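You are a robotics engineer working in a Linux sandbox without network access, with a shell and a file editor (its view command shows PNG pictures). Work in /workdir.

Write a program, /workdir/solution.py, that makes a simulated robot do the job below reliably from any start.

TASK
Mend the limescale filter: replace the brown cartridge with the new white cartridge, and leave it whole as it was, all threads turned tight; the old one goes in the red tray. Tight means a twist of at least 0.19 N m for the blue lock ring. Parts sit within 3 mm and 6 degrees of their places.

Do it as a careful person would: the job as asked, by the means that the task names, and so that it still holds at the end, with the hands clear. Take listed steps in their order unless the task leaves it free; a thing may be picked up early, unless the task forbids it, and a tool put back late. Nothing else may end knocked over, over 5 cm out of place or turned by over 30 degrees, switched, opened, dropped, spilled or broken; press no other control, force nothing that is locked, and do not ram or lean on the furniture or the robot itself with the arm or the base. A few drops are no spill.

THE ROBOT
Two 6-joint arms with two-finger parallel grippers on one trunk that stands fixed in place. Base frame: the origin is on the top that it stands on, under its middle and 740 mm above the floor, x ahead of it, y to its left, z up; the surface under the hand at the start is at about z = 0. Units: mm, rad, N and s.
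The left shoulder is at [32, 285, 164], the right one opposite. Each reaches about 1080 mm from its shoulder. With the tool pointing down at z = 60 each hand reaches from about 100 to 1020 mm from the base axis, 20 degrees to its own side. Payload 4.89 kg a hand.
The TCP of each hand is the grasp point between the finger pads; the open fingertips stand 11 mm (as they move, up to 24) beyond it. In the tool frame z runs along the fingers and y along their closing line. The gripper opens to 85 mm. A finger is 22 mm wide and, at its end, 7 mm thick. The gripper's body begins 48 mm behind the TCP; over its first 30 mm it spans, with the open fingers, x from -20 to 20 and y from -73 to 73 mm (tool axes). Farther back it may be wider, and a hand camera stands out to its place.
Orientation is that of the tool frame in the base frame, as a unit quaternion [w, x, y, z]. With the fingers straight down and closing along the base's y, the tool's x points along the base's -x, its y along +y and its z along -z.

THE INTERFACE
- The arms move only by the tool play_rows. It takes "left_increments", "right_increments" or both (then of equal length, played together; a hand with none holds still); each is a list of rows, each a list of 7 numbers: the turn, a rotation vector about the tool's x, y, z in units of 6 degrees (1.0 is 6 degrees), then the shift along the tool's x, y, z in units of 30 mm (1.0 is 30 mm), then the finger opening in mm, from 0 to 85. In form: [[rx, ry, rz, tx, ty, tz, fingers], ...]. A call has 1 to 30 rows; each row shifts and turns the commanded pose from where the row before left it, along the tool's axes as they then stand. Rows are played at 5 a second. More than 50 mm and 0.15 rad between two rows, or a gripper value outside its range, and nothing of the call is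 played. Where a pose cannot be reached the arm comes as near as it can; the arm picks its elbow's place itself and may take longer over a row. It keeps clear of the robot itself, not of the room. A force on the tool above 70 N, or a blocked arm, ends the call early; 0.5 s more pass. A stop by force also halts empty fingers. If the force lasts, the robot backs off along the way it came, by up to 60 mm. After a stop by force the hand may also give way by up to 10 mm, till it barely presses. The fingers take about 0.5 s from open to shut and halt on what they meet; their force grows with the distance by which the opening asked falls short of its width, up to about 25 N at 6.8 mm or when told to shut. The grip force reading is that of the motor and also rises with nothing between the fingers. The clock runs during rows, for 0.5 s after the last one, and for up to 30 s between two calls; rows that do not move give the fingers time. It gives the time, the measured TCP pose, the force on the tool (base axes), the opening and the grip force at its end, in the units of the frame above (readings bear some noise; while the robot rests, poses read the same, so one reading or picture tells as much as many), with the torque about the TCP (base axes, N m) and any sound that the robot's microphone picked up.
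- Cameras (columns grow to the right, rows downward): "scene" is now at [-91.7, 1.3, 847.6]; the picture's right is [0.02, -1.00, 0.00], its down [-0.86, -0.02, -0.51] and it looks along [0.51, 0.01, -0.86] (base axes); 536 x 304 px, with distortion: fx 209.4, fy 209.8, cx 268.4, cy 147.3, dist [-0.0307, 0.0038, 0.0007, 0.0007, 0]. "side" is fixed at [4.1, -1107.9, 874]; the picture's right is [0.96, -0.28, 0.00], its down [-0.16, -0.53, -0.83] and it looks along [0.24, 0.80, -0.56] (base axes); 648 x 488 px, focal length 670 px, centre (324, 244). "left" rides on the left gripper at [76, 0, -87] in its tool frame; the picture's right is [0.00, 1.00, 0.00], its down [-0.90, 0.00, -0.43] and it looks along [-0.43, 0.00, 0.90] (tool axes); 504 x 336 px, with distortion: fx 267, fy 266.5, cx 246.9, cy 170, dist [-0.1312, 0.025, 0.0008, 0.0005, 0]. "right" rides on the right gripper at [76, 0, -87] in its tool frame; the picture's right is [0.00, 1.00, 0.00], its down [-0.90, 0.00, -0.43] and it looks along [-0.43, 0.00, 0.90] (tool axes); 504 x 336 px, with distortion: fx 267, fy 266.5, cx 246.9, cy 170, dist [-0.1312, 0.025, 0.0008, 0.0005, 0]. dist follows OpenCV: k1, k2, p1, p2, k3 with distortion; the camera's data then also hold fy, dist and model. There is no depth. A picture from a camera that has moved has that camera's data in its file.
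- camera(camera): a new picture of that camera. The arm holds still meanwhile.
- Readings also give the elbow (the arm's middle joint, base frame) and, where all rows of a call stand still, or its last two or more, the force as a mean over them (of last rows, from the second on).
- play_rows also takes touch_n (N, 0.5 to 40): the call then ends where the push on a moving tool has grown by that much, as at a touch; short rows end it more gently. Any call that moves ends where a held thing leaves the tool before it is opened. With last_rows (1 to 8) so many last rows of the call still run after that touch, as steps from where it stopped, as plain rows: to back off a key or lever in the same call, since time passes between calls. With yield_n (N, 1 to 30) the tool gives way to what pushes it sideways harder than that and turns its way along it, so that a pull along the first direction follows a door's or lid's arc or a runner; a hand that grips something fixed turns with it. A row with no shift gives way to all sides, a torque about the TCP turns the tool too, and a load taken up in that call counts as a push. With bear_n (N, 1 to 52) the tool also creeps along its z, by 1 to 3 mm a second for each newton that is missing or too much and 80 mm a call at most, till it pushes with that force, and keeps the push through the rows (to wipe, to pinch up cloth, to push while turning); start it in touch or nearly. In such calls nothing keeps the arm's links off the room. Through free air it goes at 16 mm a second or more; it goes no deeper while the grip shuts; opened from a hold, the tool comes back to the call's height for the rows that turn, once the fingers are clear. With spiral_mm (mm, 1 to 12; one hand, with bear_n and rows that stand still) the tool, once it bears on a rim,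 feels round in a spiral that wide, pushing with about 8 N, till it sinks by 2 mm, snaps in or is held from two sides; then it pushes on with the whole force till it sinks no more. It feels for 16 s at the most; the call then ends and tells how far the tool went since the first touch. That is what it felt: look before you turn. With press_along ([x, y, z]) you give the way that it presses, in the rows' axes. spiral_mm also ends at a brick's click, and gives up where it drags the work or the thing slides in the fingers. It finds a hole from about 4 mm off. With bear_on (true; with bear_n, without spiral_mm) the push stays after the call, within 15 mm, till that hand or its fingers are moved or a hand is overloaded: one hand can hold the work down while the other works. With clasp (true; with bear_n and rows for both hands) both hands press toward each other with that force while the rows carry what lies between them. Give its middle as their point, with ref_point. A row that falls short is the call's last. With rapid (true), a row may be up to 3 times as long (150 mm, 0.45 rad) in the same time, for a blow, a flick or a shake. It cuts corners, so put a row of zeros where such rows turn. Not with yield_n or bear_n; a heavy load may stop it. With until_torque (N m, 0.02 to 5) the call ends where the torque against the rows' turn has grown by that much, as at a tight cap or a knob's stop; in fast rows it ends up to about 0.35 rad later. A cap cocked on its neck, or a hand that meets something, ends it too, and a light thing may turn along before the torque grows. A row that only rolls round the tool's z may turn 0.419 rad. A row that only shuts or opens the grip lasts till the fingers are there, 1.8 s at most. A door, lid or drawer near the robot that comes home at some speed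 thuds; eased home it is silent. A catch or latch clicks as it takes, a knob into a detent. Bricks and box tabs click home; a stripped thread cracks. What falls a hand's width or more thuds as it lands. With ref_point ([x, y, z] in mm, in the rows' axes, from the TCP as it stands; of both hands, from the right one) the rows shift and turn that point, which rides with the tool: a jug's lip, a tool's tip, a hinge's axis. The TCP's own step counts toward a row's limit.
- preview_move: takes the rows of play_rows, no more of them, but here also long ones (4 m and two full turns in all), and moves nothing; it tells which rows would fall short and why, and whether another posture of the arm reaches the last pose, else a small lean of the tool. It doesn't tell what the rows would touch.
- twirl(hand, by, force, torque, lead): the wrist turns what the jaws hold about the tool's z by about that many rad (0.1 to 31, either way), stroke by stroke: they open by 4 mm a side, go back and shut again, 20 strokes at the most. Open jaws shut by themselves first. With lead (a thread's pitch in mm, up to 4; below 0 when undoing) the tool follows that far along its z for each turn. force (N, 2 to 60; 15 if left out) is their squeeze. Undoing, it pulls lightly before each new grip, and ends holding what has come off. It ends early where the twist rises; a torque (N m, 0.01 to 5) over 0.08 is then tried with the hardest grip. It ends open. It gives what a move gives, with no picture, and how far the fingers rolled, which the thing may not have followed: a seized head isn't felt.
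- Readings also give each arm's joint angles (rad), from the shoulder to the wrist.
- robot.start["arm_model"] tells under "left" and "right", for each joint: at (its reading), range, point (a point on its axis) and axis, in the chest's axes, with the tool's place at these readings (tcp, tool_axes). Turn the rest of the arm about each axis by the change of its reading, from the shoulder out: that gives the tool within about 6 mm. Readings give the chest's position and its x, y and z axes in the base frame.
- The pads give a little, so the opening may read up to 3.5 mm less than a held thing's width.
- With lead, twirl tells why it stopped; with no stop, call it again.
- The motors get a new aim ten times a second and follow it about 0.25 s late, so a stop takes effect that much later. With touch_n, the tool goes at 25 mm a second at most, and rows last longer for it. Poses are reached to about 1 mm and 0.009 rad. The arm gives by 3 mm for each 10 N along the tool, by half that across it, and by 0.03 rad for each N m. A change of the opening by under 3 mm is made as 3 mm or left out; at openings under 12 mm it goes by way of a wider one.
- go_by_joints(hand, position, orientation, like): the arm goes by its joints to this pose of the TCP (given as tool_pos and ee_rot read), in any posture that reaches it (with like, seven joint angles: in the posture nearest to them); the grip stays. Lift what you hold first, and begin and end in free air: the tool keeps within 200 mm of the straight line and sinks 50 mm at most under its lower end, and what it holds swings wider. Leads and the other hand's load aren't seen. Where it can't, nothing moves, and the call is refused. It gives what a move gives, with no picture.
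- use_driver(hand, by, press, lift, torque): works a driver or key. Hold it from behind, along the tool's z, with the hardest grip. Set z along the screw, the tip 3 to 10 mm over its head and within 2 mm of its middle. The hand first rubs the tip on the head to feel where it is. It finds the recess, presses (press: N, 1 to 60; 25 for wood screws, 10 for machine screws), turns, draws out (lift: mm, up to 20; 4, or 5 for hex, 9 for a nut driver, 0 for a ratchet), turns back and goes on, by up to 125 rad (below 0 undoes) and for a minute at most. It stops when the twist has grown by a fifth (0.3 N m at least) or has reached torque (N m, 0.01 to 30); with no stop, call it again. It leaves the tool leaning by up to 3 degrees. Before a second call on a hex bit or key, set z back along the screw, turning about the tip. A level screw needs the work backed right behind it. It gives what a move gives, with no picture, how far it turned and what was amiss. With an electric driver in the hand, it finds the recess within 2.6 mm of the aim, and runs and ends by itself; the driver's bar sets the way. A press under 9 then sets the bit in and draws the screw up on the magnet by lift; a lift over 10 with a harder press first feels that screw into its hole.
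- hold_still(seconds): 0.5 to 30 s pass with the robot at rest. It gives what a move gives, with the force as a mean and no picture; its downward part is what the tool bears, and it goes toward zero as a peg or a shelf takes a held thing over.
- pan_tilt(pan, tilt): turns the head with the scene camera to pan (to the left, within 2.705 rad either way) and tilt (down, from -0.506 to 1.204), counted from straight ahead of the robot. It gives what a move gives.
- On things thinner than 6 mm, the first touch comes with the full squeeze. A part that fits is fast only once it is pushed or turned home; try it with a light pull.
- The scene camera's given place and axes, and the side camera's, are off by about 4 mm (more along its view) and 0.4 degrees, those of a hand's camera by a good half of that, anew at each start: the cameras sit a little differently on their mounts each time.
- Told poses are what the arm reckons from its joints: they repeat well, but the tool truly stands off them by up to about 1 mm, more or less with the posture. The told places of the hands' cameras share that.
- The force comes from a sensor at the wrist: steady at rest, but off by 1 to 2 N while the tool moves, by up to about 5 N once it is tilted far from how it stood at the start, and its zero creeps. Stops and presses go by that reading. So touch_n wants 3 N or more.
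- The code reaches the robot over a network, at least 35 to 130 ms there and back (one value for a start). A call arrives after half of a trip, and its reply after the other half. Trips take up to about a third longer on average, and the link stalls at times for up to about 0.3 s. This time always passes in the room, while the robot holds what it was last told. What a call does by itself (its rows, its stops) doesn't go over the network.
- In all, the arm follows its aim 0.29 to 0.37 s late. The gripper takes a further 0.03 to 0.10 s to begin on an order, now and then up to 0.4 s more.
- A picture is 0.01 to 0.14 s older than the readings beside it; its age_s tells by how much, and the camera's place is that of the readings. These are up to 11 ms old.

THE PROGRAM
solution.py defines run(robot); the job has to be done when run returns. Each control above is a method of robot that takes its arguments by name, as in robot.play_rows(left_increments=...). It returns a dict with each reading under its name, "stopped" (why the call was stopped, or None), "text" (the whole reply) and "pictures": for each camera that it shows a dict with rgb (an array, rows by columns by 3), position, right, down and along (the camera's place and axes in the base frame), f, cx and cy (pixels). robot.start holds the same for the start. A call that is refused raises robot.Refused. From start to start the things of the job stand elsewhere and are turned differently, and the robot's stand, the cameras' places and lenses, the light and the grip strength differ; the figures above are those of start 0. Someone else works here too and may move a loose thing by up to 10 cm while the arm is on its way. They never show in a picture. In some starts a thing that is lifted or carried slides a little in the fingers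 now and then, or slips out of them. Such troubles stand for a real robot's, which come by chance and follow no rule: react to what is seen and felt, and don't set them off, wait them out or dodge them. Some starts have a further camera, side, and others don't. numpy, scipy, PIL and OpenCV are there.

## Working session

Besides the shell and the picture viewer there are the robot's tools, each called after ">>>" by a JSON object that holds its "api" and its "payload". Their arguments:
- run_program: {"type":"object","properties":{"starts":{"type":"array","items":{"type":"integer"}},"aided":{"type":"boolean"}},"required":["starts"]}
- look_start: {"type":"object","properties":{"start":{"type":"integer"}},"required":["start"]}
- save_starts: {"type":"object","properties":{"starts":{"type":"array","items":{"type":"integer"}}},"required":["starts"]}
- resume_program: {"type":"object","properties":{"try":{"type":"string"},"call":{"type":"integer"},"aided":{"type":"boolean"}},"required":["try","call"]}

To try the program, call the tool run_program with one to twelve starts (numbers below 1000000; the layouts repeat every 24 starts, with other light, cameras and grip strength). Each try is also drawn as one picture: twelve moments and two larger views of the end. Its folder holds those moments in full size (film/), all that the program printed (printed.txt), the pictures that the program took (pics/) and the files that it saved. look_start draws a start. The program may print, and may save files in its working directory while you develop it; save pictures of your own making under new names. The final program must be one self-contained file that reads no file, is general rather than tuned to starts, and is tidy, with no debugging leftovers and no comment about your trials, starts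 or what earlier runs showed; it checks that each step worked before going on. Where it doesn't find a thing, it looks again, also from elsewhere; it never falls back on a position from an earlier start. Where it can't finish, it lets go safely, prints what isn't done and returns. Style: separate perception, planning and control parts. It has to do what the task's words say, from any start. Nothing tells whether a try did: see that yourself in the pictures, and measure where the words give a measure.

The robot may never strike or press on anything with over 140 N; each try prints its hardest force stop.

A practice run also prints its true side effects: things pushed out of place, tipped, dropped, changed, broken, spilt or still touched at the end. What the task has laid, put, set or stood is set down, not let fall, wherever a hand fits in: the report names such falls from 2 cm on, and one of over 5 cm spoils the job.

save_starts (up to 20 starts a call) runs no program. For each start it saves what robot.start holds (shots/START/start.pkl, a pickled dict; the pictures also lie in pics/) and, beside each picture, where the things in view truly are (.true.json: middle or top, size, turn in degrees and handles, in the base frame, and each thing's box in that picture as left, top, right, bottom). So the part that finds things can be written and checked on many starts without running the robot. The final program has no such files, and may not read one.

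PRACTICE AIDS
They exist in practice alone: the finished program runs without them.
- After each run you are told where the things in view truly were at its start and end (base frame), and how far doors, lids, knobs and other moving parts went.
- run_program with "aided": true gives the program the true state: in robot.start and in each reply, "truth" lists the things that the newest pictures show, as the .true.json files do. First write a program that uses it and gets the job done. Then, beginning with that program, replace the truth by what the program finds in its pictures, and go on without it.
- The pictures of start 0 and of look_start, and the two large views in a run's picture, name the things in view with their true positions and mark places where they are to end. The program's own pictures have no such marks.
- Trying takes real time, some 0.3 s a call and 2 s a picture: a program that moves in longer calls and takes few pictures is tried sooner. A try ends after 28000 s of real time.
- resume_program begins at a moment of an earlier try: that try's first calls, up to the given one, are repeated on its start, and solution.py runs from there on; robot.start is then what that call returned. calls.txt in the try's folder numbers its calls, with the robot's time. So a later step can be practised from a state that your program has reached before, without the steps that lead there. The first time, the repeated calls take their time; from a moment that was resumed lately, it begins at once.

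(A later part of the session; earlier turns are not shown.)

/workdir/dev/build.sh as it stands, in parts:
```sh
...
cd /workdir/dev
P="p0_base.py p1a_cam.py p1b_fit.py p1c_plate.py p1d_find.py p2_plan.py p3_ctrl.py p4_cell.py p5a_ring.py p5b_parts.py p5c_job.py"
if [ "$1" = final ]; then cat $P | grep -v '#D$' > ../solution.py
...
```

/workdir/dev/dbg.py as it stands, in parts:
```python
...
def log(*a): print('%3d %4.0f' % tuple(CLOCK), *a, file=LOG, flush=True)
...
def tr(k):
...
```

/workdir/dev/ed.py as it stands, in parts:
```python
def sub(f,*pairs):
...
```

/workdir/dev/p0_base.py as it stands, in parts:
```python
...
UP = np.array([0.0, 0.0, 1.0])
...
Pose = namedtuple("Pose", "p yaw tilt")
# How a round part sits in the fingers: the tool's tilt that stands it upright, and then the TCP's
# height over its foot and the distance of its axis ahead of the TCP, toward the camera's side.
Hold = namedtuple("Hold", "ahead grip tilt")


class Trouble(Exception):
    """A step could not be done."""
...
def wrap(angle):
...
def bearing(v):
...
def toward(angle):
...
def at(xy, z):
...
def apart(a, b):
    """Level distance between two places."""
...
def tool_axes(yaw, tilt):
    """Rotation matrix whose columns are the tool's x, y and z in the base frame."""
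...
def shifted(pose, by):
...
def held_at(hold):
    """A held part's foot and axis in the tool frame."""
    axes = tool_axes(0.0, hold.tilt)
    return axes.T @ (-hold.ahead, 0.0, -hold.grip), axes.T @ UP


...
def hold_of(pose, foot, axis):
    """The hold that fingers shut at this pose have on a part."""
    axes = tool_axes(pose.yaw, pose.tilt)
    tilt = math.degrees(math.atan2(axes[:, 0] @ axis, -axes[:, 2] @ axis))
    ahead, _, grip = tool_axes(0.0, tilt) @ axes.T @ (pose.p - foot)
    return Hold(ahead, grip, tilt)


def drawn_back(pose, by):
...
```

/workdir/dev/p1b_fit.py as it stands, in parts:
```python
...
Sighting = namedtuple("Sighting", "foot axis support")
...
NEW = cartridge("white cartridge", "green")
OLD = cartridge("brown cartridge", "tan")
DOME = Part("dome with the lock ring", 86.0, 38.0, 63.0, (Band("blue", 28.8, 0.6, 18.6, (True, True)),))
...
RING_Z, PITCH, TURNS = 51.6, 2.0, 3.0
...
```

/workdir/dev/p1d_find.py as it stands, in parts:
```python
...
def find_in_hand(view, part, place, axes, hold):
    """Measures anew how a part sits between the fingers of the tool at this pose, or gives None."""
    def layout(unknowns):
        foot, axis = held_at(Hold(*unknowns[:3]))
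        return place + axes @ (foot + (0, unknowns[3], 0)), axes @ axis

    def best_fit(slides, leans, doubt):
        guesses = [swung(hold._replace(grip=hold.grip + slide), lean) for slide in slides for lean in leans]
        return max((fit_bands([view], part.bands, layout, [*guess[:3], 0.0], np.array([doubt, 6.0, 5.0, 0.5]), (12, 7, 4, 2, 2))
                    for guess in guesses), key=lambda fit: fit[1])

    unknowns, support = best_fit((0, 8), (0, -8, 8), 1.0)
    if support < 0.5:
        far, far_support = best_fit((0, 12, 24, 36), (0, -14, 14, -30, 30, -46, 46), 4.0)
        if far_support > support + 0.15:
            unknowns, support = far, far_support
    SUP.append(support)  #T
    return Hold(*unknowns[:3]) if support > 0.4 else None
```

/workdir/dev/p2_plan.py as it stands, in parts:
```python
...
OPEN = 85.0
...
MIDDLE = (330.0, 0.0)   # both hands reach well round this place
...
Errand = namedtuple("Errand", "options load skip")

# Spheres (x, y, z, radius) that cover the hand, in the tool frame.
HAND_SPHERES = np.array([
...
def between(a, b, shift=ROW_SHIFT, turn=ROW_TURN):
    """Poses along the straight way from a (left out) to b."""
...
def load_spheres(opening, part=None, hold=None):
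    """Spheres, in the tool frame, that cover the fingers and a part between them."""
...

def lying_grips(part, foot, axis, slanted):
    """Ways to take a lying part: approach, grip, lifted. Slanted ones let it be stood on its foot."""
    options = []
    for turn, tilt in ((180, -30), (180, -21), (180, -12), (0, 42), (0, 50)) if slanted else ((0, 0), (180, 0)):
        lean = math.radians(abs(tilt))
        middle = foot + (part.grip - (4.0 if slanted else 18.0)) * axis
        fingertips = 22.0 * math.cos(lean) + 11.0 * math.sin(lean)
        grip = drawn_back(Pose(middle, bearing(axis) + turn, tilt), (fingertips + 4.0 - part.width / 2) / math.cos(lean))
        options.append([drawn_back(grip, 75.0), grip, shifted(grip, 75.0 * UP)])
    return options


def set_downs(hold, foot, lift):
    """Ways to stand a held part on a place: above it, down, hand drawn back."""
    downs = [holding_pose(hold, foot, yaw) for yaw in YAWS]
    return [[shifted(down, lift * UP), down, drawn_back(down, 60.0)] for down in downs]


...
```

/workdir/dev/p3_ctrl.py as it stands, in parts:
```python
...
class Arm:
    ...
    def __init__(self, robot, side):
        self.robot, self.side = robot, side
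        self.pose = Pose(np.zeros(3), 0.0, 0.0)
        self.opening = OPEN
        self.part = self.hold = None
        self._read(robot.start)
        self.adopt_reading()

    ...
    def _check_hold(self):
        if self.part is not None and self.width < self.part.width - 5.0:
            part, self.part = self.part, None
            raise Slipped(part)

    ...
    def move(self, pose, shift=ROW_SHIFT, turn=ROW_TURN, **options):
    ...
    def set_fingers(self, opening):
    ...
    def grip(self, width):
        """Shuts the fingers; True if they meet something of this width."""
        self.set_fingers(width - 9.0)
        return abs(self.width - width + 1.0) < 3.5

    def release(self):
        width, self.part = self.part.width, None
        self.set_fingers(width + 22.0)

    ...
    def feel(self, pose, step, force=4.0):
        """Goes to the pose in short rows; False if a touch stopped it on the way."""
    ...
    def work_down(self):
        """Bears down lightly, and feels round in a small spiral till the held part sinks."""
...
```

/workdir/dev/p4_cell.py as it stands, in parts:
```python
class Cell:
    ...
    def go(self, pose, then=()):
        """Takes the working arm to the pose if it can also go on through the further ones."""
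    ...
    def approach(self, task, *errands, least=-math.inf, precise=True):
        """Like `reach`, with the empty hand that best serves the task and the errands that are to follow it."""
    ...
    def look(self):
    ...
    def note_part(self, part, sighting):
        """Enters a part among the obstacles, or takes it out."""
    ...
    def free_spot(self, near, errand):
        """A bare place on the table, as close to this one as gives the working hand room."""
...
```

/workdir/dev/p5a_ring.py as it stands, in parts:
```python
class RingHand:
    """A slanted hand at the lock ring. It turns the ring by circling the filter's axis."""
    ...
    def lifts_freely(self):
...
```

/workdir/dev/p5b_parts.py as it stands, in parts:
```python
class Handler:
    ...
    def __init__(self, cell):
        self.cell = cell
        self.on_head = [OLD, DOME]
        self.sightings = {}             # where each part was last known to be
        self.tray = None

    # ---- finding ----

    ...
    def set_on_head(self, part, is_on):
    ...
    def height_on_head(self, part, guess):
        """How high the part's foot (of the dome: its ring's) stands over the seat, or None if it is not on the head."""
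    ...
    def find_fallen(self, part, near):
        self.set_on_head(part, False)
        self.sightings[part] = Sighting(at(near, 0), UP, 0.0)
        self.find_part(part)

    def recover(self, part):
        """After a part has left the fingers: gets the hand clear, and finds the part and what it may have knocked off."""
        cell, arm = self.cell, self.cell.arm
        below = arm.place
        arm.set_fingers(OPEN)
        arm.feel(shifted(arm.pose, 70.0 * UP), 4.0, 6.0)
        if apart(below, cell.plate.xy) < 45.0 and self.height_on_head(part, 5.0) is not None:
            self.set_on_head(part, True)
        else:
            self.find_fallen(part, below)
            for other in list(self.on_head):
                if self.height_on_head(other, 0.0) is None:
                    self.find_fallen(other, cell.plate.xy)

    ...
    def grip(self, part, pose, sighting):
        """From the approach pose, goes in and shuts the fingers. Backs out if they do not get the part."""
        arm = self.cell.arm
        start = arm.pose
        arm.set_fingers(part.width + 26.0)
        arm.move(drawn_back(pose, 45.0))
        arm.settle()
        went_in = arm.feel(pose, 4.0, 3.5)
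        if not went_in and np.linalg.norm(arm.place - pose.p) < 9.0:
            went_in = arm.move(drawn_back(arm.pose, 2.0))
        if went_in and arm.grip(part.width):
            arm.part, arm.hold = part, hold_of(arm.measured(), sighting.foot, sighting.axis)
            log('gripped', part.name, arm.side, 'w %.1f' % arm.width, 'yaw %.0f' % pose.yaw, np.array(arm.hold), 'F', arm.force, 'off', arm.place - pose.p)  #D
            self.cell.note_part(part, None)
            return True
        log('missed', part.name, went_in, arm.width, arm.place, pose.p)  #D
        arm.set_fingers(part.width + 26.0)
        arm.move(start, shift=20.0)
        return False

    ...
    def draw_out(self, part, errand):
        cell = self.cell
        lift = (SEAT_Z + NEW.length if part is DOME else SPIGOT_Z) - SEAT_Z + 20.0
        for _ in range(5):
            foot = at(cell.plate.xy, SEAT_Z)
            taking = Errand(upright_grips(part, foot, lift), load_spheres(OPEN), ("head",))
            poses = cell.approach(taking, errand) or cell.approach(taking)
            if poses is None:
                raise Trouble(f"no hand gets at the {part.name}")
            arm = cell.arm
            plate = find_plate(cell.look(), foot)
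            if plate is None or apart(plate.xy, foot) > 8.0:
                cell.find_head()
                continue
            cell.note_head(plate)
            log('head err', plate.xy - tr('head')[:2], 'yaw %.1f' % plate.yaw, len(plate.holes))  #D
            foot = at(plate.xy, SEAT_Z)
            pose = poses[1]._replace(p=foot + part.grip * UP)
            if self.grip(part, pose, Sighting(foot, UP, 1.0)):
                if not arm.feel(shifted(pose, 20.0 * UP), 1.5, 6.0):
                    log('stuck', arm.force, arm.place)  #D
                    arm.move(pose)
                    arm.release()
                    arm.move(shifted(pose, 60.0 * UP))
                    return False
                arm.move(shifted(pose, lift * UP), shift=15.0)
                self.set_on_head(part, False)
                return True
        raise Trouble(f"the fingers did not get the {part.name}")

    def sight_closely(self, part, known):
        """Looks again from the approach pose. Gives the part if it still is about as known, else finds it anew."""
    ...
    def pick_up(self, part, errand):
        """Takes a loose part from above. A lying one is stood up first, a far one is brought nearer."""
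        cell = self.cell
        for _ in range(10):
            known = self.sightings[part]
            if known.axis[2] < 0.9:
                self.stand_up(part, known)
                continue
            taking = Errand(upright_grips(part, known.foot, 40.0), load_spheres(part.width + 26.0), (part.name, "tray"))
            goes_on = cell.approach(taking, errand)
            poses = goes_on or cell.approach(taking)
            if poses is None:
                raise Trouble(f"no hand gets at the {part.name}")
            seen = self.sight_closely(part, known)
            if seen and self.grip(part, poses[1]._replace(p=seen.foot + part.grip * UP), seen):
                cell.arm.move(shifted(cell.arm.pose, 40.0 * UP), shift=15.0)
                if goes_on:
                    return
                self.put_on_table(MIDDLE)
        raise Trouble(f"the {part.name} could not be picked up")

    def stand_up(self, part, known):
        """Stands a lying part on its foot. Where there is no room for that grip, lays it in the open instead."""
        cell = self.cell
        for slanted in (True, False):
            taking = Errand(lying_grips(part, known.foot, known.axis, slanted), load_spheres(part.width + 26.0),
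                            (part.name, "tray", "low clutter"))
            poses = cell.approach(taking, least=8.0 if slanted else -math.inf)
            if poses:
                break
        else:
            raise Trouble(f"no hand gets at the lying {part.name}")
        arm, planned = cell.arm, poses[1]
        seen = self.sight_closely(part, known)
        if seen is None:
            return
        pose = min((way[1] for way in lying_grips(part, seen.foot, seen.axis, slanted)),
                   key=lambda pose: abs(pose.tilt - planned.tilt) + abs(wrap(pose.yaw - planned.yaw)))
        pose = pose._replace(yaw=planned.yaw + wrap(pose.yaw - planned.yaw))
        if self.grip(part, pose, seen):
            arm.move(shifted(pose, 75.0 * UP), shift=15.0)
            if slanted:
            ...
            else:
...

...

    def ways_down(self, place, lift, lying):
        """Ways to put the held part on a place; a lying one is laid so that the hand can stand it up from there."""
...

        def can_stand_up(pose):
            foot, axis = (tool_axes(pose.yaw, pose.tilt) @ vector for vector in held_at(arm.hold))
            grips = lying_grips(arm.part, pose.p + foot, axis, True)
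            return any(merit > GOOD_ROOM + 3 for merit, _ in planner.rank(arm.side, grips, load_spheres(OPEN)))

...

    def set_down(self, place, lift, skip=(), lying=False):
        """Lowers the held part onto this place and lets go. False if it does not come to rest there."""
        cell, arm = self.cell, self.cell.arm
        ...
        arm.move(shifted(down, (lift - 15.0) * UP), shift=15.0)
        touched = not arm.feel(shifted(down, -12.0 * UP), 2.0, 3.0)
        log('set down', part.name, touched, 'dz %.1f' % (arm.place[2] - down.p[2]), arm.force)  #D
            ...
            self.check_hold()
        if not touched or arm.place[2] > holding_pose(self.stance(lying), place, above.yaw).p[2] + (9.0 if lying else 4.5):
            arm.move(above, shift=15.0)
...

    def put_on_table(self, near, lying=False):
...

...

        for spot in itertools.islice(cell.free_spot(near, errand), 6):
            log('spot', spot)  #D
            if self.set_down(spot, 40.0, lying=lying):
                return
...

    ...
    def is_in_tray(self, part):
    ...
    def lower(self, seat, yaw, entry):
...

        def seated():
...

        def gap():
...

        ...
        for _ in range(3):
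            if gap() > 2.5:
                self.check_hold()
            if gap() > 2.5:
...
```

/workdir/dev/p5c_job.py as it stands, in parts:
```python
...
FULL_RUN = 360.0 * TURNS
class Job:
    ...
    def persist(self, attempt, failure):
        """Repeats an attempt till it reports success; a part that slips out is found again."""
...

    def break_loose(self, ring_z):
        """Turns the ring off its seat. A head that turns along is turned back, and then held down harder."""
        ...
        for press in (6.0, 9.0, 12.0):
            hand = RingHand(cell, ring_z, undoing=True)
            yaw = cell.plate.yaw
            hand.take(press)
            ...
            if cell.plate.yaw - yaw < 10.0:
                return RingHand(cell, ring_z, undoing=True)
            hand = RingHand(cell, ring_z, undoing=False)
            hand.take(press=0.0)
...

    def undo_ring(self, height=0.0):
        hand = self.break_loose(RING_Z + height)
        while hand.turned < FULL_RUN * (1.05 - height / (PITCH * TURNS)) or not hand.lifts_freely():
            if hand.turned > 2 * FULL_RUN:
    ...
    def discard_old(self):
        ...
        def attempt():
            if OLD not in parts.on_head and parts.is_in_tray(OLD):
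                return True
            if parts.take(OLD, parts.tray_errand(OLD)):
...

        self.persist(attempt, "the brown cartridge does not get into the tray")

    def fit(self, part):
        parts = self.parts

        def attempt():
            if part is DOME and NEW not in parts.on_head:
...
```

```bash
cd /workdir/dev && python3 - <<'EOF'
from ed import *
sub('p1d_find.py',"    SUP.append(support)  #T\n","","if support > 0.4 else None","if support > 0.35 else None")
sub('p0_base.py','''# height over its foot and the distance of its axis ahead of the TCP, toward the camera's side.
Hold = namedtuple("Hold", "ahead grip tilt")''','''# height over its foot and the distance of its axis ahead of the TCP, toward the camera's side.
# `roll` turns all that about the tool's z: it is 90 for a part that is held by its two ends.
Hold = namedtuple("Hold", "ahead grip tilt roll", defaults=(0.0,))''',
'''    axes = tool_axes(0.0, hold.tilt)
    return axes.T @ (-hold.ahead''','''    axes = tool_axes(0.0, hold.tilt) @ Rotation.from_euler("z", hold.roll, degrees=True).as_matrix()
    return axes.T @ (-hold.ahead''',
'''    axes = tool_axes(pose.yaw, pose.tilt)
    tilt = math''','''    roll = 90.0 * (abs(toward(pose.yaw + 90.0) @ axis) > 0.7)
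    axes = tool_axes(pose.yaw + roll, pose.tilt)
    tilt = math''','return Hold(ahead, grip, tilt)','return Hold(ahead, grip, tilt, roll)')
between('p2_plan.py','def lying_grips(','def set_downs(','''def lying_grips(part, foot, axis, style):
    """Ways to take a lying part in this style: approach, grip, lifted."""
    options = []
    for turn, tilt in style:
        lean = math.radians(abs(tilt))
        middle = foot + (part.grip - (4.0 if style is SLANTED else 20.0)) * axis
        fingertips = (14.0 if style is ENDWISE else 22.0) * math.cos(lean) + 11.0 * math.sin(lean)
        grip = drawn_back(Pose(middle, bearing(axis) + turn, tilt), (fingertips + 4.0 - part.width / 2) / math.cos(lean))
        options.append([drawn_back(grip, 75.0), grip, shifted(grip, 75.0 * UP)])
    return options


''')
sub('p2_plan.py','''# Spheres (x, y, z, radius) that cover the hand''','''# Styles of grip on a lying part, as the tool's turn from the part's axis and its tilt. A slanted grip
# can stand the part on its foot; the others need less room, and serve to move it into the open.
SLANTED = ((180, -30), (180, -21), (180, -12), (0, 42), (0, 50))
PLUMB = ((0, 0), (180, 0))
ENDWISE = ((90, 0), (270, 0))

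# Spheres (x, y, z, radius) that cover the hand''')
sub('p3_ctrl.py','''        self.part = self.hold = None
''','''        self.part = self.hold = None
        self.span = 0.0                 # the width of what the fingers were last shut on
''','self.width < self.part.width - 5.0','self.width < self.span - 5.0',
'''        self.set_fingers(width - 9.0)
''','''        self.span = width
        self.set_fingers(width - 9.0)
''','''        width, self.part = self.part.width, None
        self.set_fingers(width + 22.0)''','''        self.part = None
        self.set_fingers(min(OPEN, self.span + 22.0))''')

sub('p5b_parts.py','''        self.tray = None

''','''        self.fallen = set()             # parts that have not been in a hand since they fell
        self.tray = None

''','''        self.set_on_head(part, False)
        self.sightings[part] = Sighting(at(near, 0), UP, 0.0)''','''        self.set_on_head(part, False)
        self.fallen.add(part)
        self.sightings[part] = Sighting(at(near, 0), UP, 0.0)''',
'if apart(below, cell.plate.xy) < 45.0 and self.height_on_head(part, 5.0) is not None:','if self.height_on_head(part, 5.0 * (part is DOME)) is not None:',
'''        start = arm.pose
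        arm.set_fingers(part.width + 26.0)
''','''        start = arm.pose
        span = part.length if hold_of(pose, sighting.foot, sighting.axis).roll else part.width
        opening = min(OPEN, span + (26.0 if sighting.axis[2] > 0.9 else 18.0))
        arm.set_fingers(opening)
''','if went_in and arm.grip(part.width):','if went_in and arm.grip(span):',
'''            self.cell.note_part(part, None)
            return True''','''            self.cell.note_part(part, None)
            self.fallen.discard(part)
            return True''',
'''        arm.set_fingers(part.width + 26.0)
        arm.move(start, shift=20.0)
        return False
''','''        arm.set_fingers(opening)
        arm.move(start, shift=20.0)
        return False

    def lift(self, pose, by):
        """Lifts the part from where it was gripped, and farther by what it has slid in the fingers."""
        arm = self.cell.arm
        arm.move(shifted(pose, by * UP), shift=15.0)
        slid = self.check_hold()
        if slid:
            arm.move(shifted(pose, (by + slid) * UP), shift=15.0)
''','''                arm.move(shifted(pose, lift * UP), shift=15.0)
                self.set_on_head''','''                self.lift(pose, lift)
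                self.set_on_head''',
'''        for _ in range(10):
            known = self.sightings[part]
            if known.axis[2] < 0.9:
                self.stand_up(part, known)
                continue''','''        styles = [SLANTED, PLUMB] + [ENDWISE] * (part.length < OPEN)
        for _ in range(12):
            known = self.sightings[part]
            if known.axis[2] < 0.9:
                self.stand_up(part, known, styles)
                continue''',
'cell.arm.move(shifted(cell.arm.pose, 40.0 * UP), shift=15.0)','self.lift(cell.arm.pose, 40.0)',
'''        styles = [SLANTED, PLUMB] + [ENDWISE] * (part.length < OPEN)
''','''        styles = [SLANTED, PLUMB] + [ENDWISE] * (part.length < OPEN)
''')
between('p5b_parts.py','    def stand_up(','    def ways_down(','''    def stand_up(self, part, known, styles):
        """Stands a lying part on its foot. Where there is no room for that grip, lays it in the open instead.

        The styles are tried in their order; one that misses goes to the end of the list.
        """
        cell = self.cell
        for style in styles:
            skip = (part.name, "low clutter") + ("tray",) * (style is not SLANTED)
            opening = OPEN if style is ENDWISE else part.width + 18.0
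            taking = Errand(lying_grips(part, known.foot, known.axis, style), load_spheres(opening), skip)
            poses = cell.approach(taking, least=8.0 if style is SLANTED else -math.inf)
            if poses:
                break
        else:
            raise Trouble(f"no hand gets at the lying {part.name}")
        planned = poses[1]
        seen = self.sight_closely(part, known)
        if seen is None:
            return
        pose = min((way[1] for way in lying_grips(part, seen.foot, seen.axis, style)),
                   key=lambda pose: abs(pose.tilt - planned.tilt) + abs(wrap(pose.yaw - planned.yaw)))
        pose = pose._replace(yaw=planned.yaw + wrap(pose.yaw - planned.yaw))
        if not self.grip(part, pose, seen):
            styles.sort(key=lambda other: other is style)
            return
        self.lift(pose, 75.0)
        styles.sort(key=lambda other: other is not SLANTED)
        self.put_on_table(seen.foot if style is SLANTED else MIDDLE, lying=style is not SLANTED)

    # ---- putting down ----

    def check_hold(self, view=None):
        """Measures whether the held part has slid or swung in the fingers, and gives how far its foot has moved."""
        arm = self.cell.arm
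        hold = None if arm.hold.roll else find_in_hand(view or self.cell.look(), arm.part, arm.place, arm.axes, arm.hold)
        log('in hand', arm.part.name, np.array(arm.hold), '->', None if hold is None else np.array(hold), 'true centre', arm.axes.T @ (tr(arm.part.name if arm.part is not DOME else 'dome') - arm.place))  #D
        moved = 0.0 if hold is None else np.linalg.norm(held_at(hold)[0] - held_at(arm.hold)[0])
        if moved < 2.5:
            return 0.0
        log('   hold changed', np.array(arm.hold), np.array(hold))  #D
        arm.hold = hold
        return moved

    def stance(self, lying):
        """The hold by which the tool is placed: that of the held part, or one that leaves it on its side."""
        arm = self.cell.arm
        foot, axis = held_at(arm.hold)
        return Hold(0.0, (foot + axis * arm.part.length / 2)[2] + arm.part.width / 2, 0.0) if lying else arm.hold

''')
sub('p5b_parts.py','axis, True)\n            return any','axis, SLANTED)\n            return any',
'''    def set_down(self, place, lift, skip=(), lying=False):
        """Lowers the held part onto this place and lets go. False if it does not come to rest there."""''',
'''    def set_down(self, place, lift, skip=(), lying=False, slack=4.5):
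        """Lowers the held part onto this place and lets go. False unless it comes to rest, at most `slack` too high."""''',
'touched = not arm.feel(shifted(down, -12.0 * UP), 2.0, 3.0)','touched = not arm.feel(shifted(down, -34.0 * UP), 2.0, 3.0)',
'+ (9.0 if lying else 4.5):','+ slack + 4.5 * lying:',
'''        for spot in itertools.islice(cell.free_spot(near, errand), 6):
            log('spot', spot)  #D
            if self.set_down(spot, 40.0, lying=lying):''','''        for spot, slack in zip(cell.free_spot(near, errand), (4.5, 4.5, 20.0, 20.0, 40.0, 40.0)):
            log('spot', spot)  #D
            if self.set_down(spot, 40.0, lying=lying, slack=slack):''',
'''            if gap() > 2.5:
                arm.work_down()''','''            if gap() > 2.5 and apart(arm.place, seated().p) < 6.0:
                arm.work_down()''')
sub('p5c_job.py','''        hand = self.break_loose(RING_Z + height)
''','''        """Unscrews the ring, which stands this high over its seat."""
        hand = RingHand(self.cell, RING_Z + height, undoing=True) if height else self.break_loose()
''','def break_loose(self, ring_z):','def break_loose(self):',
'''            hand = RingHand(cell, ring_z, undoing=True)
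''','''            hand = RingHand(cell, RING_Z, undoing=True)
''','return RingHand(cell, ring_z, undoing=True)','return RingHand(cell, RING_Z, undoing=True)','RingHand(cell, ring_z, undoing=False)','RingHand(cell, RING_Z, undoing=False)',
'''            if OLD not in parts.on_head and parts.is_in_tray(OLD):
                return True''','''            if OLD not in parts.on_head and OLD not in parts.fallen and parts.is_in_tray(OLD):
                return True''',
'''        self.persist(attempt, "the brown cartridge does not get into the tray")
''','''        try:
            self.persist(attempt, "the brown cartridge does not get into the tray")
        except Trouble:
            if OLD not in parts.fallen or not parts.is_in_tray(OLD):    # one that fell into the tray may stay there
                raise
''','''        while hand.turned < FULL_RUN * (1.05 - height / (PITCH * TURNS)) or not hand.lifts_freely():''','''        while hand.turned < FULL_RUN * (1.05 - height / (PITCH * TURNS)) or not hand.lifts_freely():''')
EOF
cat > t_ho.py <<'EOF'
from see import *
exec(open('/workdir/dev/p2_plan.py').read())
foot=np.array([300,20,14.]); axis=toward(37)
for st in (SLANTED,PLUMB,ENDWISE):
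    for w in lying_grips(NEW,foot,axis,st):
        p=w[1]; h=hold_of(p,foot,axis); f,a=held_at(h); A=tool_axes(p.yaw,p.tilt)
        print(np.array(h),p.p[2].round(1),(p.p+A@f-foot).round(2),(A@a-axis).round(2), ((f+a*38)[2]+14).round(1))
EOF
python3 t_ho.py; ./build.sh x3.py; python3 lint.py
```

```text
[14.55 62.4  60.    0.  ] 28.6 [ 0. -0.  0.] [ 0.  0. -0.] 38.8
[14.48 59.56 69.    0.  ] 28.5 [0. 0. 0.] [ 0.  0. -0.] 35.2
[13.81 56.93 78.    0.  ] 27.8 [0. 0. 0.] [ 0.  0. -0.] 31.4
[-13.71  66.34 -48.     0.  ] 27.7 [ 0.  0. -0.] [ 0.  0. -0.] 43.2
[-12.57  68.98 -40.     0.  ] 26.6 [ 0.  0. -0.] [ 0.  0. -0.] 45.8
[-12.  38. -90.   0.] 26.0 [ 0. -0.  0.] [0. 0. 0.] 26.0
[12. 38. 90.  0.] 26.0 [ 0. -0.  0.] [0. 0. 0.] 26.0
[ 4. 38. 90. 90.] 18.0 [ 0. -0.  0.] [ 0. -0.  0.] 18.0
[ -4.  38. -90.  90.] 18.0 [0. 0. 0.] [ 0. -0.  0.] 18.0
2017 ../solution.py
undefined set()
unused ['run', '__getattr__']
attrs {'append'}
long [1380, 1979, 1985, 2004]
```

```bash
cd /workdir && ls dev && wc -l dev/p*.py solution.py
```

```text
an.sh
build.sh
c1.py
col.py
data.py
dbg.py
e1.py
e10.py
e2.py
e3.py
e4.py
e5.py
e6.py
e7.py
e8.py
e9.py
ed.py
grid.py
inhand.pkl
lg.sh
lib0.py
lint.py
mont.py
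mounts.pkl
old_p5.txt
p0_base.py
p1a_cam.py
p1b_fit.py
p1c_plate.py
p1d_find.py
p2_plan.py
p3_ctrl.py
p4_cell.py
p5a_ring.py
p5b_parts.py
p5c_job.py
see.py
t_b.py
t_b2.py
t_c.py
t_cal.py
t_d.py
t_e.py
t_g.py
t_h.py
t_ho.py
t_ih.py
t_ih2.py
t_ih3.py
t_l.py
t_l2.py
t_ld.py
t_m.py
t_p.py
t_r.py
t_r2.py
t_r3.py
t_r4.py
t_s.py
t_st.py
x1.py
x2.py
x3.py
   118 dev/p0_base.py
   139 dev/p1a_cam.py
   119 dev/p1b_fit.py
    78 dev/p1c_plate.py
   139 dev/p1d_find.py
   356 dev/p2_plan.py
   144 dev/p3_ctrl.py
   217 dev/p4_cell.py
   117 dev/p5a_ring.py
   359 dev/p5b_parts.py
   188 dev/p5c_job.py
  2017 solution.py
  3991 total
```

```bash
cd /workdir/dev && cat p0_base.py p1a_cam.py p1b_fit.py
```

```text
"""Replace the cartridge of a limescale filter with a two-armed robot.

The lock ring sits too far down the dome for a grip from above, so it is turned by a slanted hand
that circles the filter's axis while pressing the loose head onto the table. Dome and ring are then
set aside together, the cartridges are swapped, and the filter is closed and tightened again.

Parts: shared geometry, perception, planning, control, and the job. Units: mm, degrees, N, N m.
"""
import itertools
import math
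from collections import namedtuple
from functools import cached_property

import cv2
import numpy as np
from scipy import ndimage
from scipy.optimize import least_squares
from scipy.sparse.csgraph import connected_components
from scipy.spatial import cKDTree
from scipy.spatial.transform import Rotation

# ======================================================================================
# Shared geometry
# ======================================================================================

UP = np.array([0.0, 0.0, 1.0])
SIDES = ("right", "left")

# A pose of the tool whose closing line is level. At tilt 0 the fingers point down; a positive tilt
# leans the wrist toward the bearing `yaw`, with the hand camera on the upper side.
Pose = namedtuple("Pose", "p yaw tilt")

# How a round part sits in the fingers: the tool's tilt that stands it upright, and then the TCP's
# height over its foot and the distance of its axis ahead of the TCP, toward the camera's side.
# `roll` turns all that about the tool's z: it is 90 for a part that is held by its two ends.
Hold = namedtuple("Hold", "ahead grip tilt roll", defaults=(0.0,))


class Trouble(Exception):
    """A step could not be done."""


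class Slipped(Trouble):
    """A held part has left the fingers."""

    def __init__(self, part):
        super().__init__(f"the {part.name} slipped out of the fingers")
        self.part = part


def unit(v):
    return v / np.linalg.norm(v, axis=-1, keepdims=True)


def wrap(angle):
    return (angle + 180.0) % 360.0 - 180.0


def bearing(v):
    return math.degrees(math.atan2(v[1], v[0]))


def toward(angle):
    return np.array([math.cos(math.radians(angle)), math.sin(math.radians(angle)), 0.0])


def at(xy, z):
    return np.array([xy[0], xy[1], z], float)


def apart(a, b):
    """Level distance between two places."""
    return math.hypot(a[0] - b[0], a[1] - b[1])


def tool_axes(yaw, tilt):
    """Rotation matrix whose columns are the tool's x, y and z in the base frame."""
    out, c, s = toward(yaw), math.cos(math.radians(tilt)), math.sin(math.radians(tilt))
    return np.column_stack([s * UP - c * out, toward(yaw + 90.0), -c * UP - s * out])


def shifted(pose, by):
    return pose._replace(p=pose.p + by)


def raised(pose, z):
    return pose._replace(p=at(pose.p, z))


def held_at(hold):
    """A held part's foot and axis in the tool frame."""
    axes = tool_axes(0.0, hold.tilt) @ Rotation.from_euler("z", hold.roll, degrees=True).as_matrix()
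    return axes.T @ (-hold.ahead, 0.0, -hold.grip), axes.T @ UP


def swung(hold, angle):
    """The hold after the part has swung by this angle about the ends of the finger pads."""
    pivot = np.array([0.0, 0.0, 12.0])
    ahead, _, grip = tool_axes(0.0, hold.tilt + angle) @ -pivot + tool_axes(0.0, hold.tilt) @ pivot
    return Hold(hold.ahead + ahead, hold.grip + grip, hold.tilt + angle)


def holding_pose(hold, foot, yaw):
    """The tool's pose that stands a held part upright on this place."""
    return Pose(foot + hold.ahead * toward(yaw) + hold.grip * UP, yaw, hold.tilt)


def hold_of(pose, foot, axis):
    """The hold that fingers shut at this pose have on a part."""
    roll = 90.0 * (abs(toward(pose.yaw + 90.0) @ axis) > 0.7)
    axes = tool_axes(pose.yaw + roll, pose.tilt)
    tilt = math.degrees(math.atan2(axes[:, 0] @ axis, -axes[:, 2] @ axis))
    ahead, _, grip = tool_axes(0.0, tilt) @ axes.T @ (pose.p - foot)
    return Hold(ahead, grip, tilt, roll)


def drawn_back(pose, by):
    return shifted(pose, -by * tool_axes(pose.yaw, pose.tilt)[:, 2])


# ======================================================================================
# Perception
# ======================================================================================

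# Margins, all positive inside the colour, over the log ratios red/green and blue/green.
COLOURS = {"blue": lambda r, b: (b - r - 0.12, b - 0.06),
           "green": lambda r, b: (-r - b - 0.09, -2 * r - 0.08),
           "red": lambda r, b: (r - 0.32, r + 2 * b + 0.08),
           "tan": lambda r, b: (-b - 0.75 * r, -b - 0.13, 2 * r - 0.16, b + 0.46),
           "grey": lambda r, b: (0.09 - np.abs(r + b), 0.13 - (r - b), 0.22 - (b - r)),
           "brass": lambda r, b: (-b - 0.27, r + 0.04, 0.08 - b - r)}


class View:
    """A picture with its camera. `mount` corrects a hand camera's place (mm) and turn (degrees)."""

    def __init__(self, picture, mount=None, open_fingers=True):
        self.rgb = np.asarray(picture["rgb"], np.float32)
        self.height, self.width = self.rgb.shape[:2]
        self.focal = np.array([picture["f"], picture.get("fy", picture["f"])])
        self.centre = np.array([picture["cx"], picture["cy"]])
        self.dist = np.array(picture.get("dist", np.zeros(5)), float)
        u, _, vt = np.linalg.svd(np.array([picture[key] for key in ("right", "down", "along")], float))
        self._told = np.array(picture["position"], float), u @ vt
        self.set_mount(np.zeros(6) if mount is None else mount)
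        self.clear = np.ones((self.height, self.width), bool)
        if open_fingers:
            rows, columns = np.mgrid[:self.height, :self.width]
            x, y = np.abs(columns - self.centre[0]) / self.focal[0], (rows - self.centre[1]) / self.focal[1]
            self.clear = ~((y > 0.12) & (x > 0.27) & (x < 0.33 + 1.5 * y)) & (y < 0.58)

    @cached_property
    def _chroma(self):
        """Log ratios of red and of blue to green, counted from the picture's grey."""
        smooth = cv2.GaussianBlur(self.rgb, (0, 0), 0.7)
        lit = np.log(smooth[self.clear & (smooth[..., 1] > 60)] + 1)
        ratios, grey = lit[:, ::2] - lit[:, 1:2], np.array([0.0, -0.06])
        for spread in (0.3, 0.15, 0.08):
            near = ratios[np.abs(ratios - grey).max(1) < spread]
            grey = np.median(near, 0) if len(near) > 500 else grey
        red, blue = np.clip(grey, (-0.17, -0.2), (0.12, 0.08))
        logs = np.log(smooth * np.exp([-red, 0.0, -blue]) + 60)
        return logs[..., 0] - logs[..., 1], logs[..., 2] - logs[..., 1]

    def tint(self, colour, margin=0.0):
        """How surely each pixel lies inside this colour by that margin, from 0 to 1."""
        return np.clip(0.5 + (np.min(COLOURS[colour](*self._chroma), 0) - margin) / 0.08, 0, 1) * self.clear

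    def set_mount(self, mount):
        place, axes = self._told
        self.place = place + mount[:3] @ axes
        self.axes = Rotation.from_rotvec(np.radians(mount[3:])).as_matrix() @ axes

    def project(self, points):
        local = (np.asarray(points) - self.place) @ self.axes.T
        depth = np.maximum(local[..., 2], 1e-3)
        x, y = np.clip(local[..., 0] / depth, -1.8, 1.8), np.clip(local[..., 1] / depth, -1.8, 1.8)
        k1, k2, p1, p2, k3 = self.dist
        r2 = x * x + y * y
        gain = 1 + r2 * (k1 + r2 * (k2 + r2 * k3))
        return np.stack([x * gain + 2 * p1 * x * y + p2 * (r2 + 2 * x * x),
                         y * gain + 2 * p2 * x * y + p1 * (r2 + 2 * y * y)], -1) * self.focal + self.centre

    def rays(self, pixels):
        pixels = np.asarray(pixels, float)
        flat = cv2.undistortPointsIter(((pixels - self.centre) / self.focal).reshape(-1, 1, 2), np.eye(3), self.dist,
                                       None, None, (cv2.TERM_CRITERIA_COUNT, 20, 0)).reshape(pixels.shape)
        return np.concatenate([flat, np.ones_like(flat[..., :1])], -1) @ self.axes

    def on_level(self, pixels, z):
        """Where the pixels' rays meet the level plane at this height."""
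        rays = self.rays(pixels)
        return self.place + rays * (z - self.place[2]) / np.minimum(rays[..., 2:], -1e-3)

    def sample(self, image, pixels):
        """Values of an image of this view at the pixels (an array of rows); 0 outside."""
        return cv2.remap(np.asarray(image, np.float32), pixels.astype(np.float32), None, cv2.INTER_LINEAR)

    def shows(self, points):
        pixels = self.project(np.reshape(points, (1, -1, 3)))
        return self.sample(self.clear, pixels)[0] > 0.99


def stereo_points(view, others, top=340.0):
    """Places of the textured spots of a view, by matching it to two others on level planes."""
    def grey(v):
        return cv2.GaussianBlur(np.log(v.rgb.mean(2) + 12), (0, 0), 0.8)

    def box(image):
        return cv2.blur(image, (7, 7))

    step = 8
    grid = np.stack(np.meshgrid(np.arange(0, view.width, step), np.arange(0, view.height, step)), -1) + (step - 1) / 2
    size = (grid.shape[1] * step, grid.shape[0] * step)
    base = max(apart(view.place, other.place) for other in others)
    near, far = 1 / (view.place[2] - top), 1 / (view.place[2] + 40)
    levels = view.place[2] - 1 / np.linspace(far, near, int((near - far) * base * view.focal[0] / 0.8))
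    a = grey(view)
    mean_a = box(a)
    var_a = box(a * a) - mean_a ** 2
    images = [(other, grey(other), cv2.erode(other.clear.astype(np.float32), np.ones((9, 9)), borderValue=0))
              for other in others]
    rays = view.rays(grid)
    scores = np.empty((len(levels), view.height, view.width), np.float32)
    for i, z in enumerate(levels):
        points = view.place + rays * (z - view.place[2]) / np.minimum(rays[..., 2:], -0.05)
        match = []
        for other, image, clear in images:
            pixels = cv2.resize(other.project(points).astype(np.float32), size)[:view.height, :view.width]
            b = other.sample(image, pixels)
            mean_b = box(b)
            match.append(2 * (box(a * b) - mean_a * mean_b) / (var_a + box(b * b) - mean_b ** 2 + 1e-4)
                         * (other.sample(clear, pixels) > 0.99))
        scores[i] = np.min(match, 0)
    best, score = scores.argmax(0), scores.max(0)
    rival = np.where(np.abs(np.arange(len(levels))[:, None, None] - best) > 4, scores, -1).max(0)
    good = (score > 0.75) & (1 - rival > 2.0 * (1 - score) + 0.08) & (best < len(levels) - 1)
    good &= cv2.erode(view.clear.astype(np.uint8), np.ones((17, 17)), borderValue=0) > 0
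    patches = np.where(good, best, -1).astype(np.int16)
    cv2.filterSpeckles(patches, -1, 40, 1)
    rows, columns = np.nonzero(patches >= 0)
    return view.on_level(np.column_stack([columns, rows]), levels[best[rows, columns]][:, None])


def height_map(points, cell=14.0):
    """Tops of whatever rises from the table, as (x, y, z) per cell; specks in the air are dropped."""
    points = points[(points[:, 2] > 12) & (np.abs(points[:, :2]).max(1) < 1100)]
    voxels, counts = np.unique(np.floor(points / cell).astype(int), axis=0, return_counts=True)
    middles = (voxels[counts >= 4] + 0.5) * cell
    if len(middles) == 0:
        return middles
    tree = cKDTree(middles)
    _, groups = connected_components(tree.sparse_distance_matrix(tree, 3.2 * cell), directed=False)
    lowest = ndimage.minimum(middles[:, 2], groups, np.arange(groups.max() + 1))
    middles = middles[(lowest[groups] < 130) & (np.bincount(groups)[groups] >= 4)]
    middles = middles[np.argsort(-middles[:, 2])]
    return middles[np.unique(middles[:, :2], axis=0, return_index=True)[1]]


# A part is seen by its coloured bands, given along its axis from its foot. `faces` tells which of a
# band's two end faces lie open to view.
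Band = namedtuple("Band", "colour radius start end faces")
Part = namedtuple("Part", "name length width grip bands")
Sighting = namedtuple("Sighting", "foot axis support")
Blob = namedtuple("Blob", "place narrow wide")


def cartridge(name, colour):
    return Part(name, 76.0, 28.0, 58.0, (Band(colour, 13.8, 0.0, 17.0, (True, False)),
                                         Band(colour, 13.8, 69.7, 76.0, (False, True))))


NEW = cartridge("white cartridge", "green")
OLD = cartridge("brown cartridge", "tan")
DOME = Part("dome with the lock ring", 86.0, 38.0, 63.0, (Band("blue", 28.8, 0.6, 18.6, (True, True)),))
DOME_DROOP = 0.15                   # the slope of its axis when the dome lies on its side
TRAY_RIM, TRAY_FLOOR = 30.0, 4.0
SEAT_Z, SPIGOT_Z = 42.0, 58.0       # dome and cartridge stand on the seat, round the spigot
RING_Z, PITCH, TURNS = 51.6, 2.0, 3.0


def across(axis):
    """Two unit vectors square to the axis and to each other."""
    u = unit(np.cross(axis, (1.0, 0.0, 0.0) if abs(axis[0]) < 0.8 else UP))
    return u, np.cross(axis, u)


def outline(view, foot, axis, band):
    """Points on the band's visible border, as offsets from the foot, and their outward normals in the picture."""
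    u, v = across(axis)
    turn = np.linspace(0, 2 * np.pi, 48, endpoint=False)[:, None]
    radial, tangent = np.cos(turn) * u + np.sin(turn) * v, np.cos(turn) * v - np.sin(turn) * u
    points, tangents = [], []
    for level, sense, is_open in ((band.start, -1, band.faces[0]), (band.end, 1, band.faces[1])):
        rim = level * axis + band.radius * radial
        sight = unit(view.place - foot - rim)
        wall = np.sum(radial * sight, 1)
        face_shows = sense * sight[0] @ axis > 0
        keep = wall < 0 if face_shows and is_open else wall > (0.3 if face_shows else 0.0)
        if face_shows and not is_open and abs(sight[0] @ axis) > 0.6:
            continue
        points.append(rim[keep])
        tangents.append(tangent[keep])
    sight = view.place - foot
    level_sight = sight - axis * (sight @ axis)
    reach = np.linalg.norm(level_sight)
    if reach > max(1.5 * band.radius, 0.5 * abs(sight @ axis)):
        front, lean = level_sight / reach, band.radius / reach
        for sense in (-1, 1):
            edge = band.radius * (lean * front + sense * math.sqrt(1 - lean ** 2) * np.cross(axis, front))
            levels = np.arange(band.start + 1.5, band.end - 1, 1.5)[:, None]
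            points.append(edge + levels * axis)
            tangents.append(np.tile(axis, (len(levels), 1)))
    points, tangents = np.vstack(points), np.vstack(tangents)
    pixels = view.project(foot + points)
    normals = unit(view.project(foot + points + 0.1 * tangents) - pixels)[:, ::-1] * (1, -1)
    middle = view.project(foot + axis * (band.start + band.end) / 2)
    return points, normals * np.sign(np.sum(normals * (pixels - middle), 1))[:, None]


def find_edges(view, tint, pixels, normals, reach):
    """Along each normal, the offset (pixels) at which the colour ends, and whether it plainly does."""
    steps = np.arange(-reach - 3.0, reach + 3.01, 0.5)
    lines = pixels[:, None] + steps[:, None] * normals[:, None]
    colour = view.sample(tint, lines)
    sums = np.cumsum(colour, 1)
    drop = (2 * sums[:, 6:-6] - sums[:, :-12] - sums[:, 12:]) / 6 - 0.01 * np.abs(steps[6:-6])
    rough = steps[6:-6][drop.argmax(1)]
    near = np.arange(-3.0, 3.01, 0.25)
    for _ in range(2):
        lines = pixels[:, None] + (rough[:, None] + near)[..., None] * normals[:, None]
        profile = view.sample(view.rgb, lines)
        inside, outside = profile[:, 1:5].mean(1), profile[:, -5:-1].mean(1)
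        contrast = inside - outside
        share = np.sum((profile - outside[:, None]) * contrast[:, None], 2) / (np.sum(contrast ** 2, 1)[:, None] + 1)
        rough = rough + 0.25 * np.clip(share[:, 4:-4], 0, 1).sum(1) - 2.125
    return rough, (drop.max(1) > 0.4) & (view.sample(view.clear, lines).min(1) > 0.99)


def fit_bands(views, bands, layout, guess, spread, reaches=(7, 4, 2, 2)):
    """Fits a part's outline to the pictures.

    `layout` turns the unknowns into the part's foot and axis; `spread` tells how far each unknown is
    likely to lie from its guess. Returns the unknowns and the share of the outline found in the worst view.
    """
    guess = np.array(guess, float)
    unknowns, support = guess, 0.0
    tints = [{colour: view.tint(colour) for colour in {band.colour for band in bands}} for view in views]
    for reach in reaches:
        foot, axis = layout(unknowns)
        found, totals = [], []
        for view, tint in zip(views, tints):
            parts = []
            for band in bands:
                points, normals = outline(view, foot, axis, band)
                if len(points):
                    pixels = view.project(foot + points)
                    offsets, plain = find_edges(view, tint[band.colour], pixels, normals, reach)
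                    parts.append((points, normals, np.sum(pixels * normals, 1) + offsets, plain))
            points, normals, targets, plain = (np.concatenate(column) for column in zip(*parts))
            found.append((view, points[plain], normals[plain], targets[plain]))
            totals.append(len(points))

        def misses(trial):
            new_foot, new_axis = layout(trial)
            moved = [new_foot + points + np.cross(np.cross(axis, new_axis), points) for _, points, _, _ in found]
            return [np.sum(view.project(points) * normals, 1) - targets
                    for points, (view, _, normals, targets) in zip(moved, found)]

        def residuals(trial):
            edges = np.concatenate(misses(trial))
            return np.concatenate([edges / (1 + (edges / (0.35 * reach)) ** 2) ** 0.4, (trial - guess) / spread])

        unknowns = least_squares(residuals, unknowns, x_scale=spread, max_nfev=12).x
        support = min(np.sum(np.abs(miss) < 1.0) / total for miss, total in zip(misses(unknowns), totals))
    return unknowns, support
```

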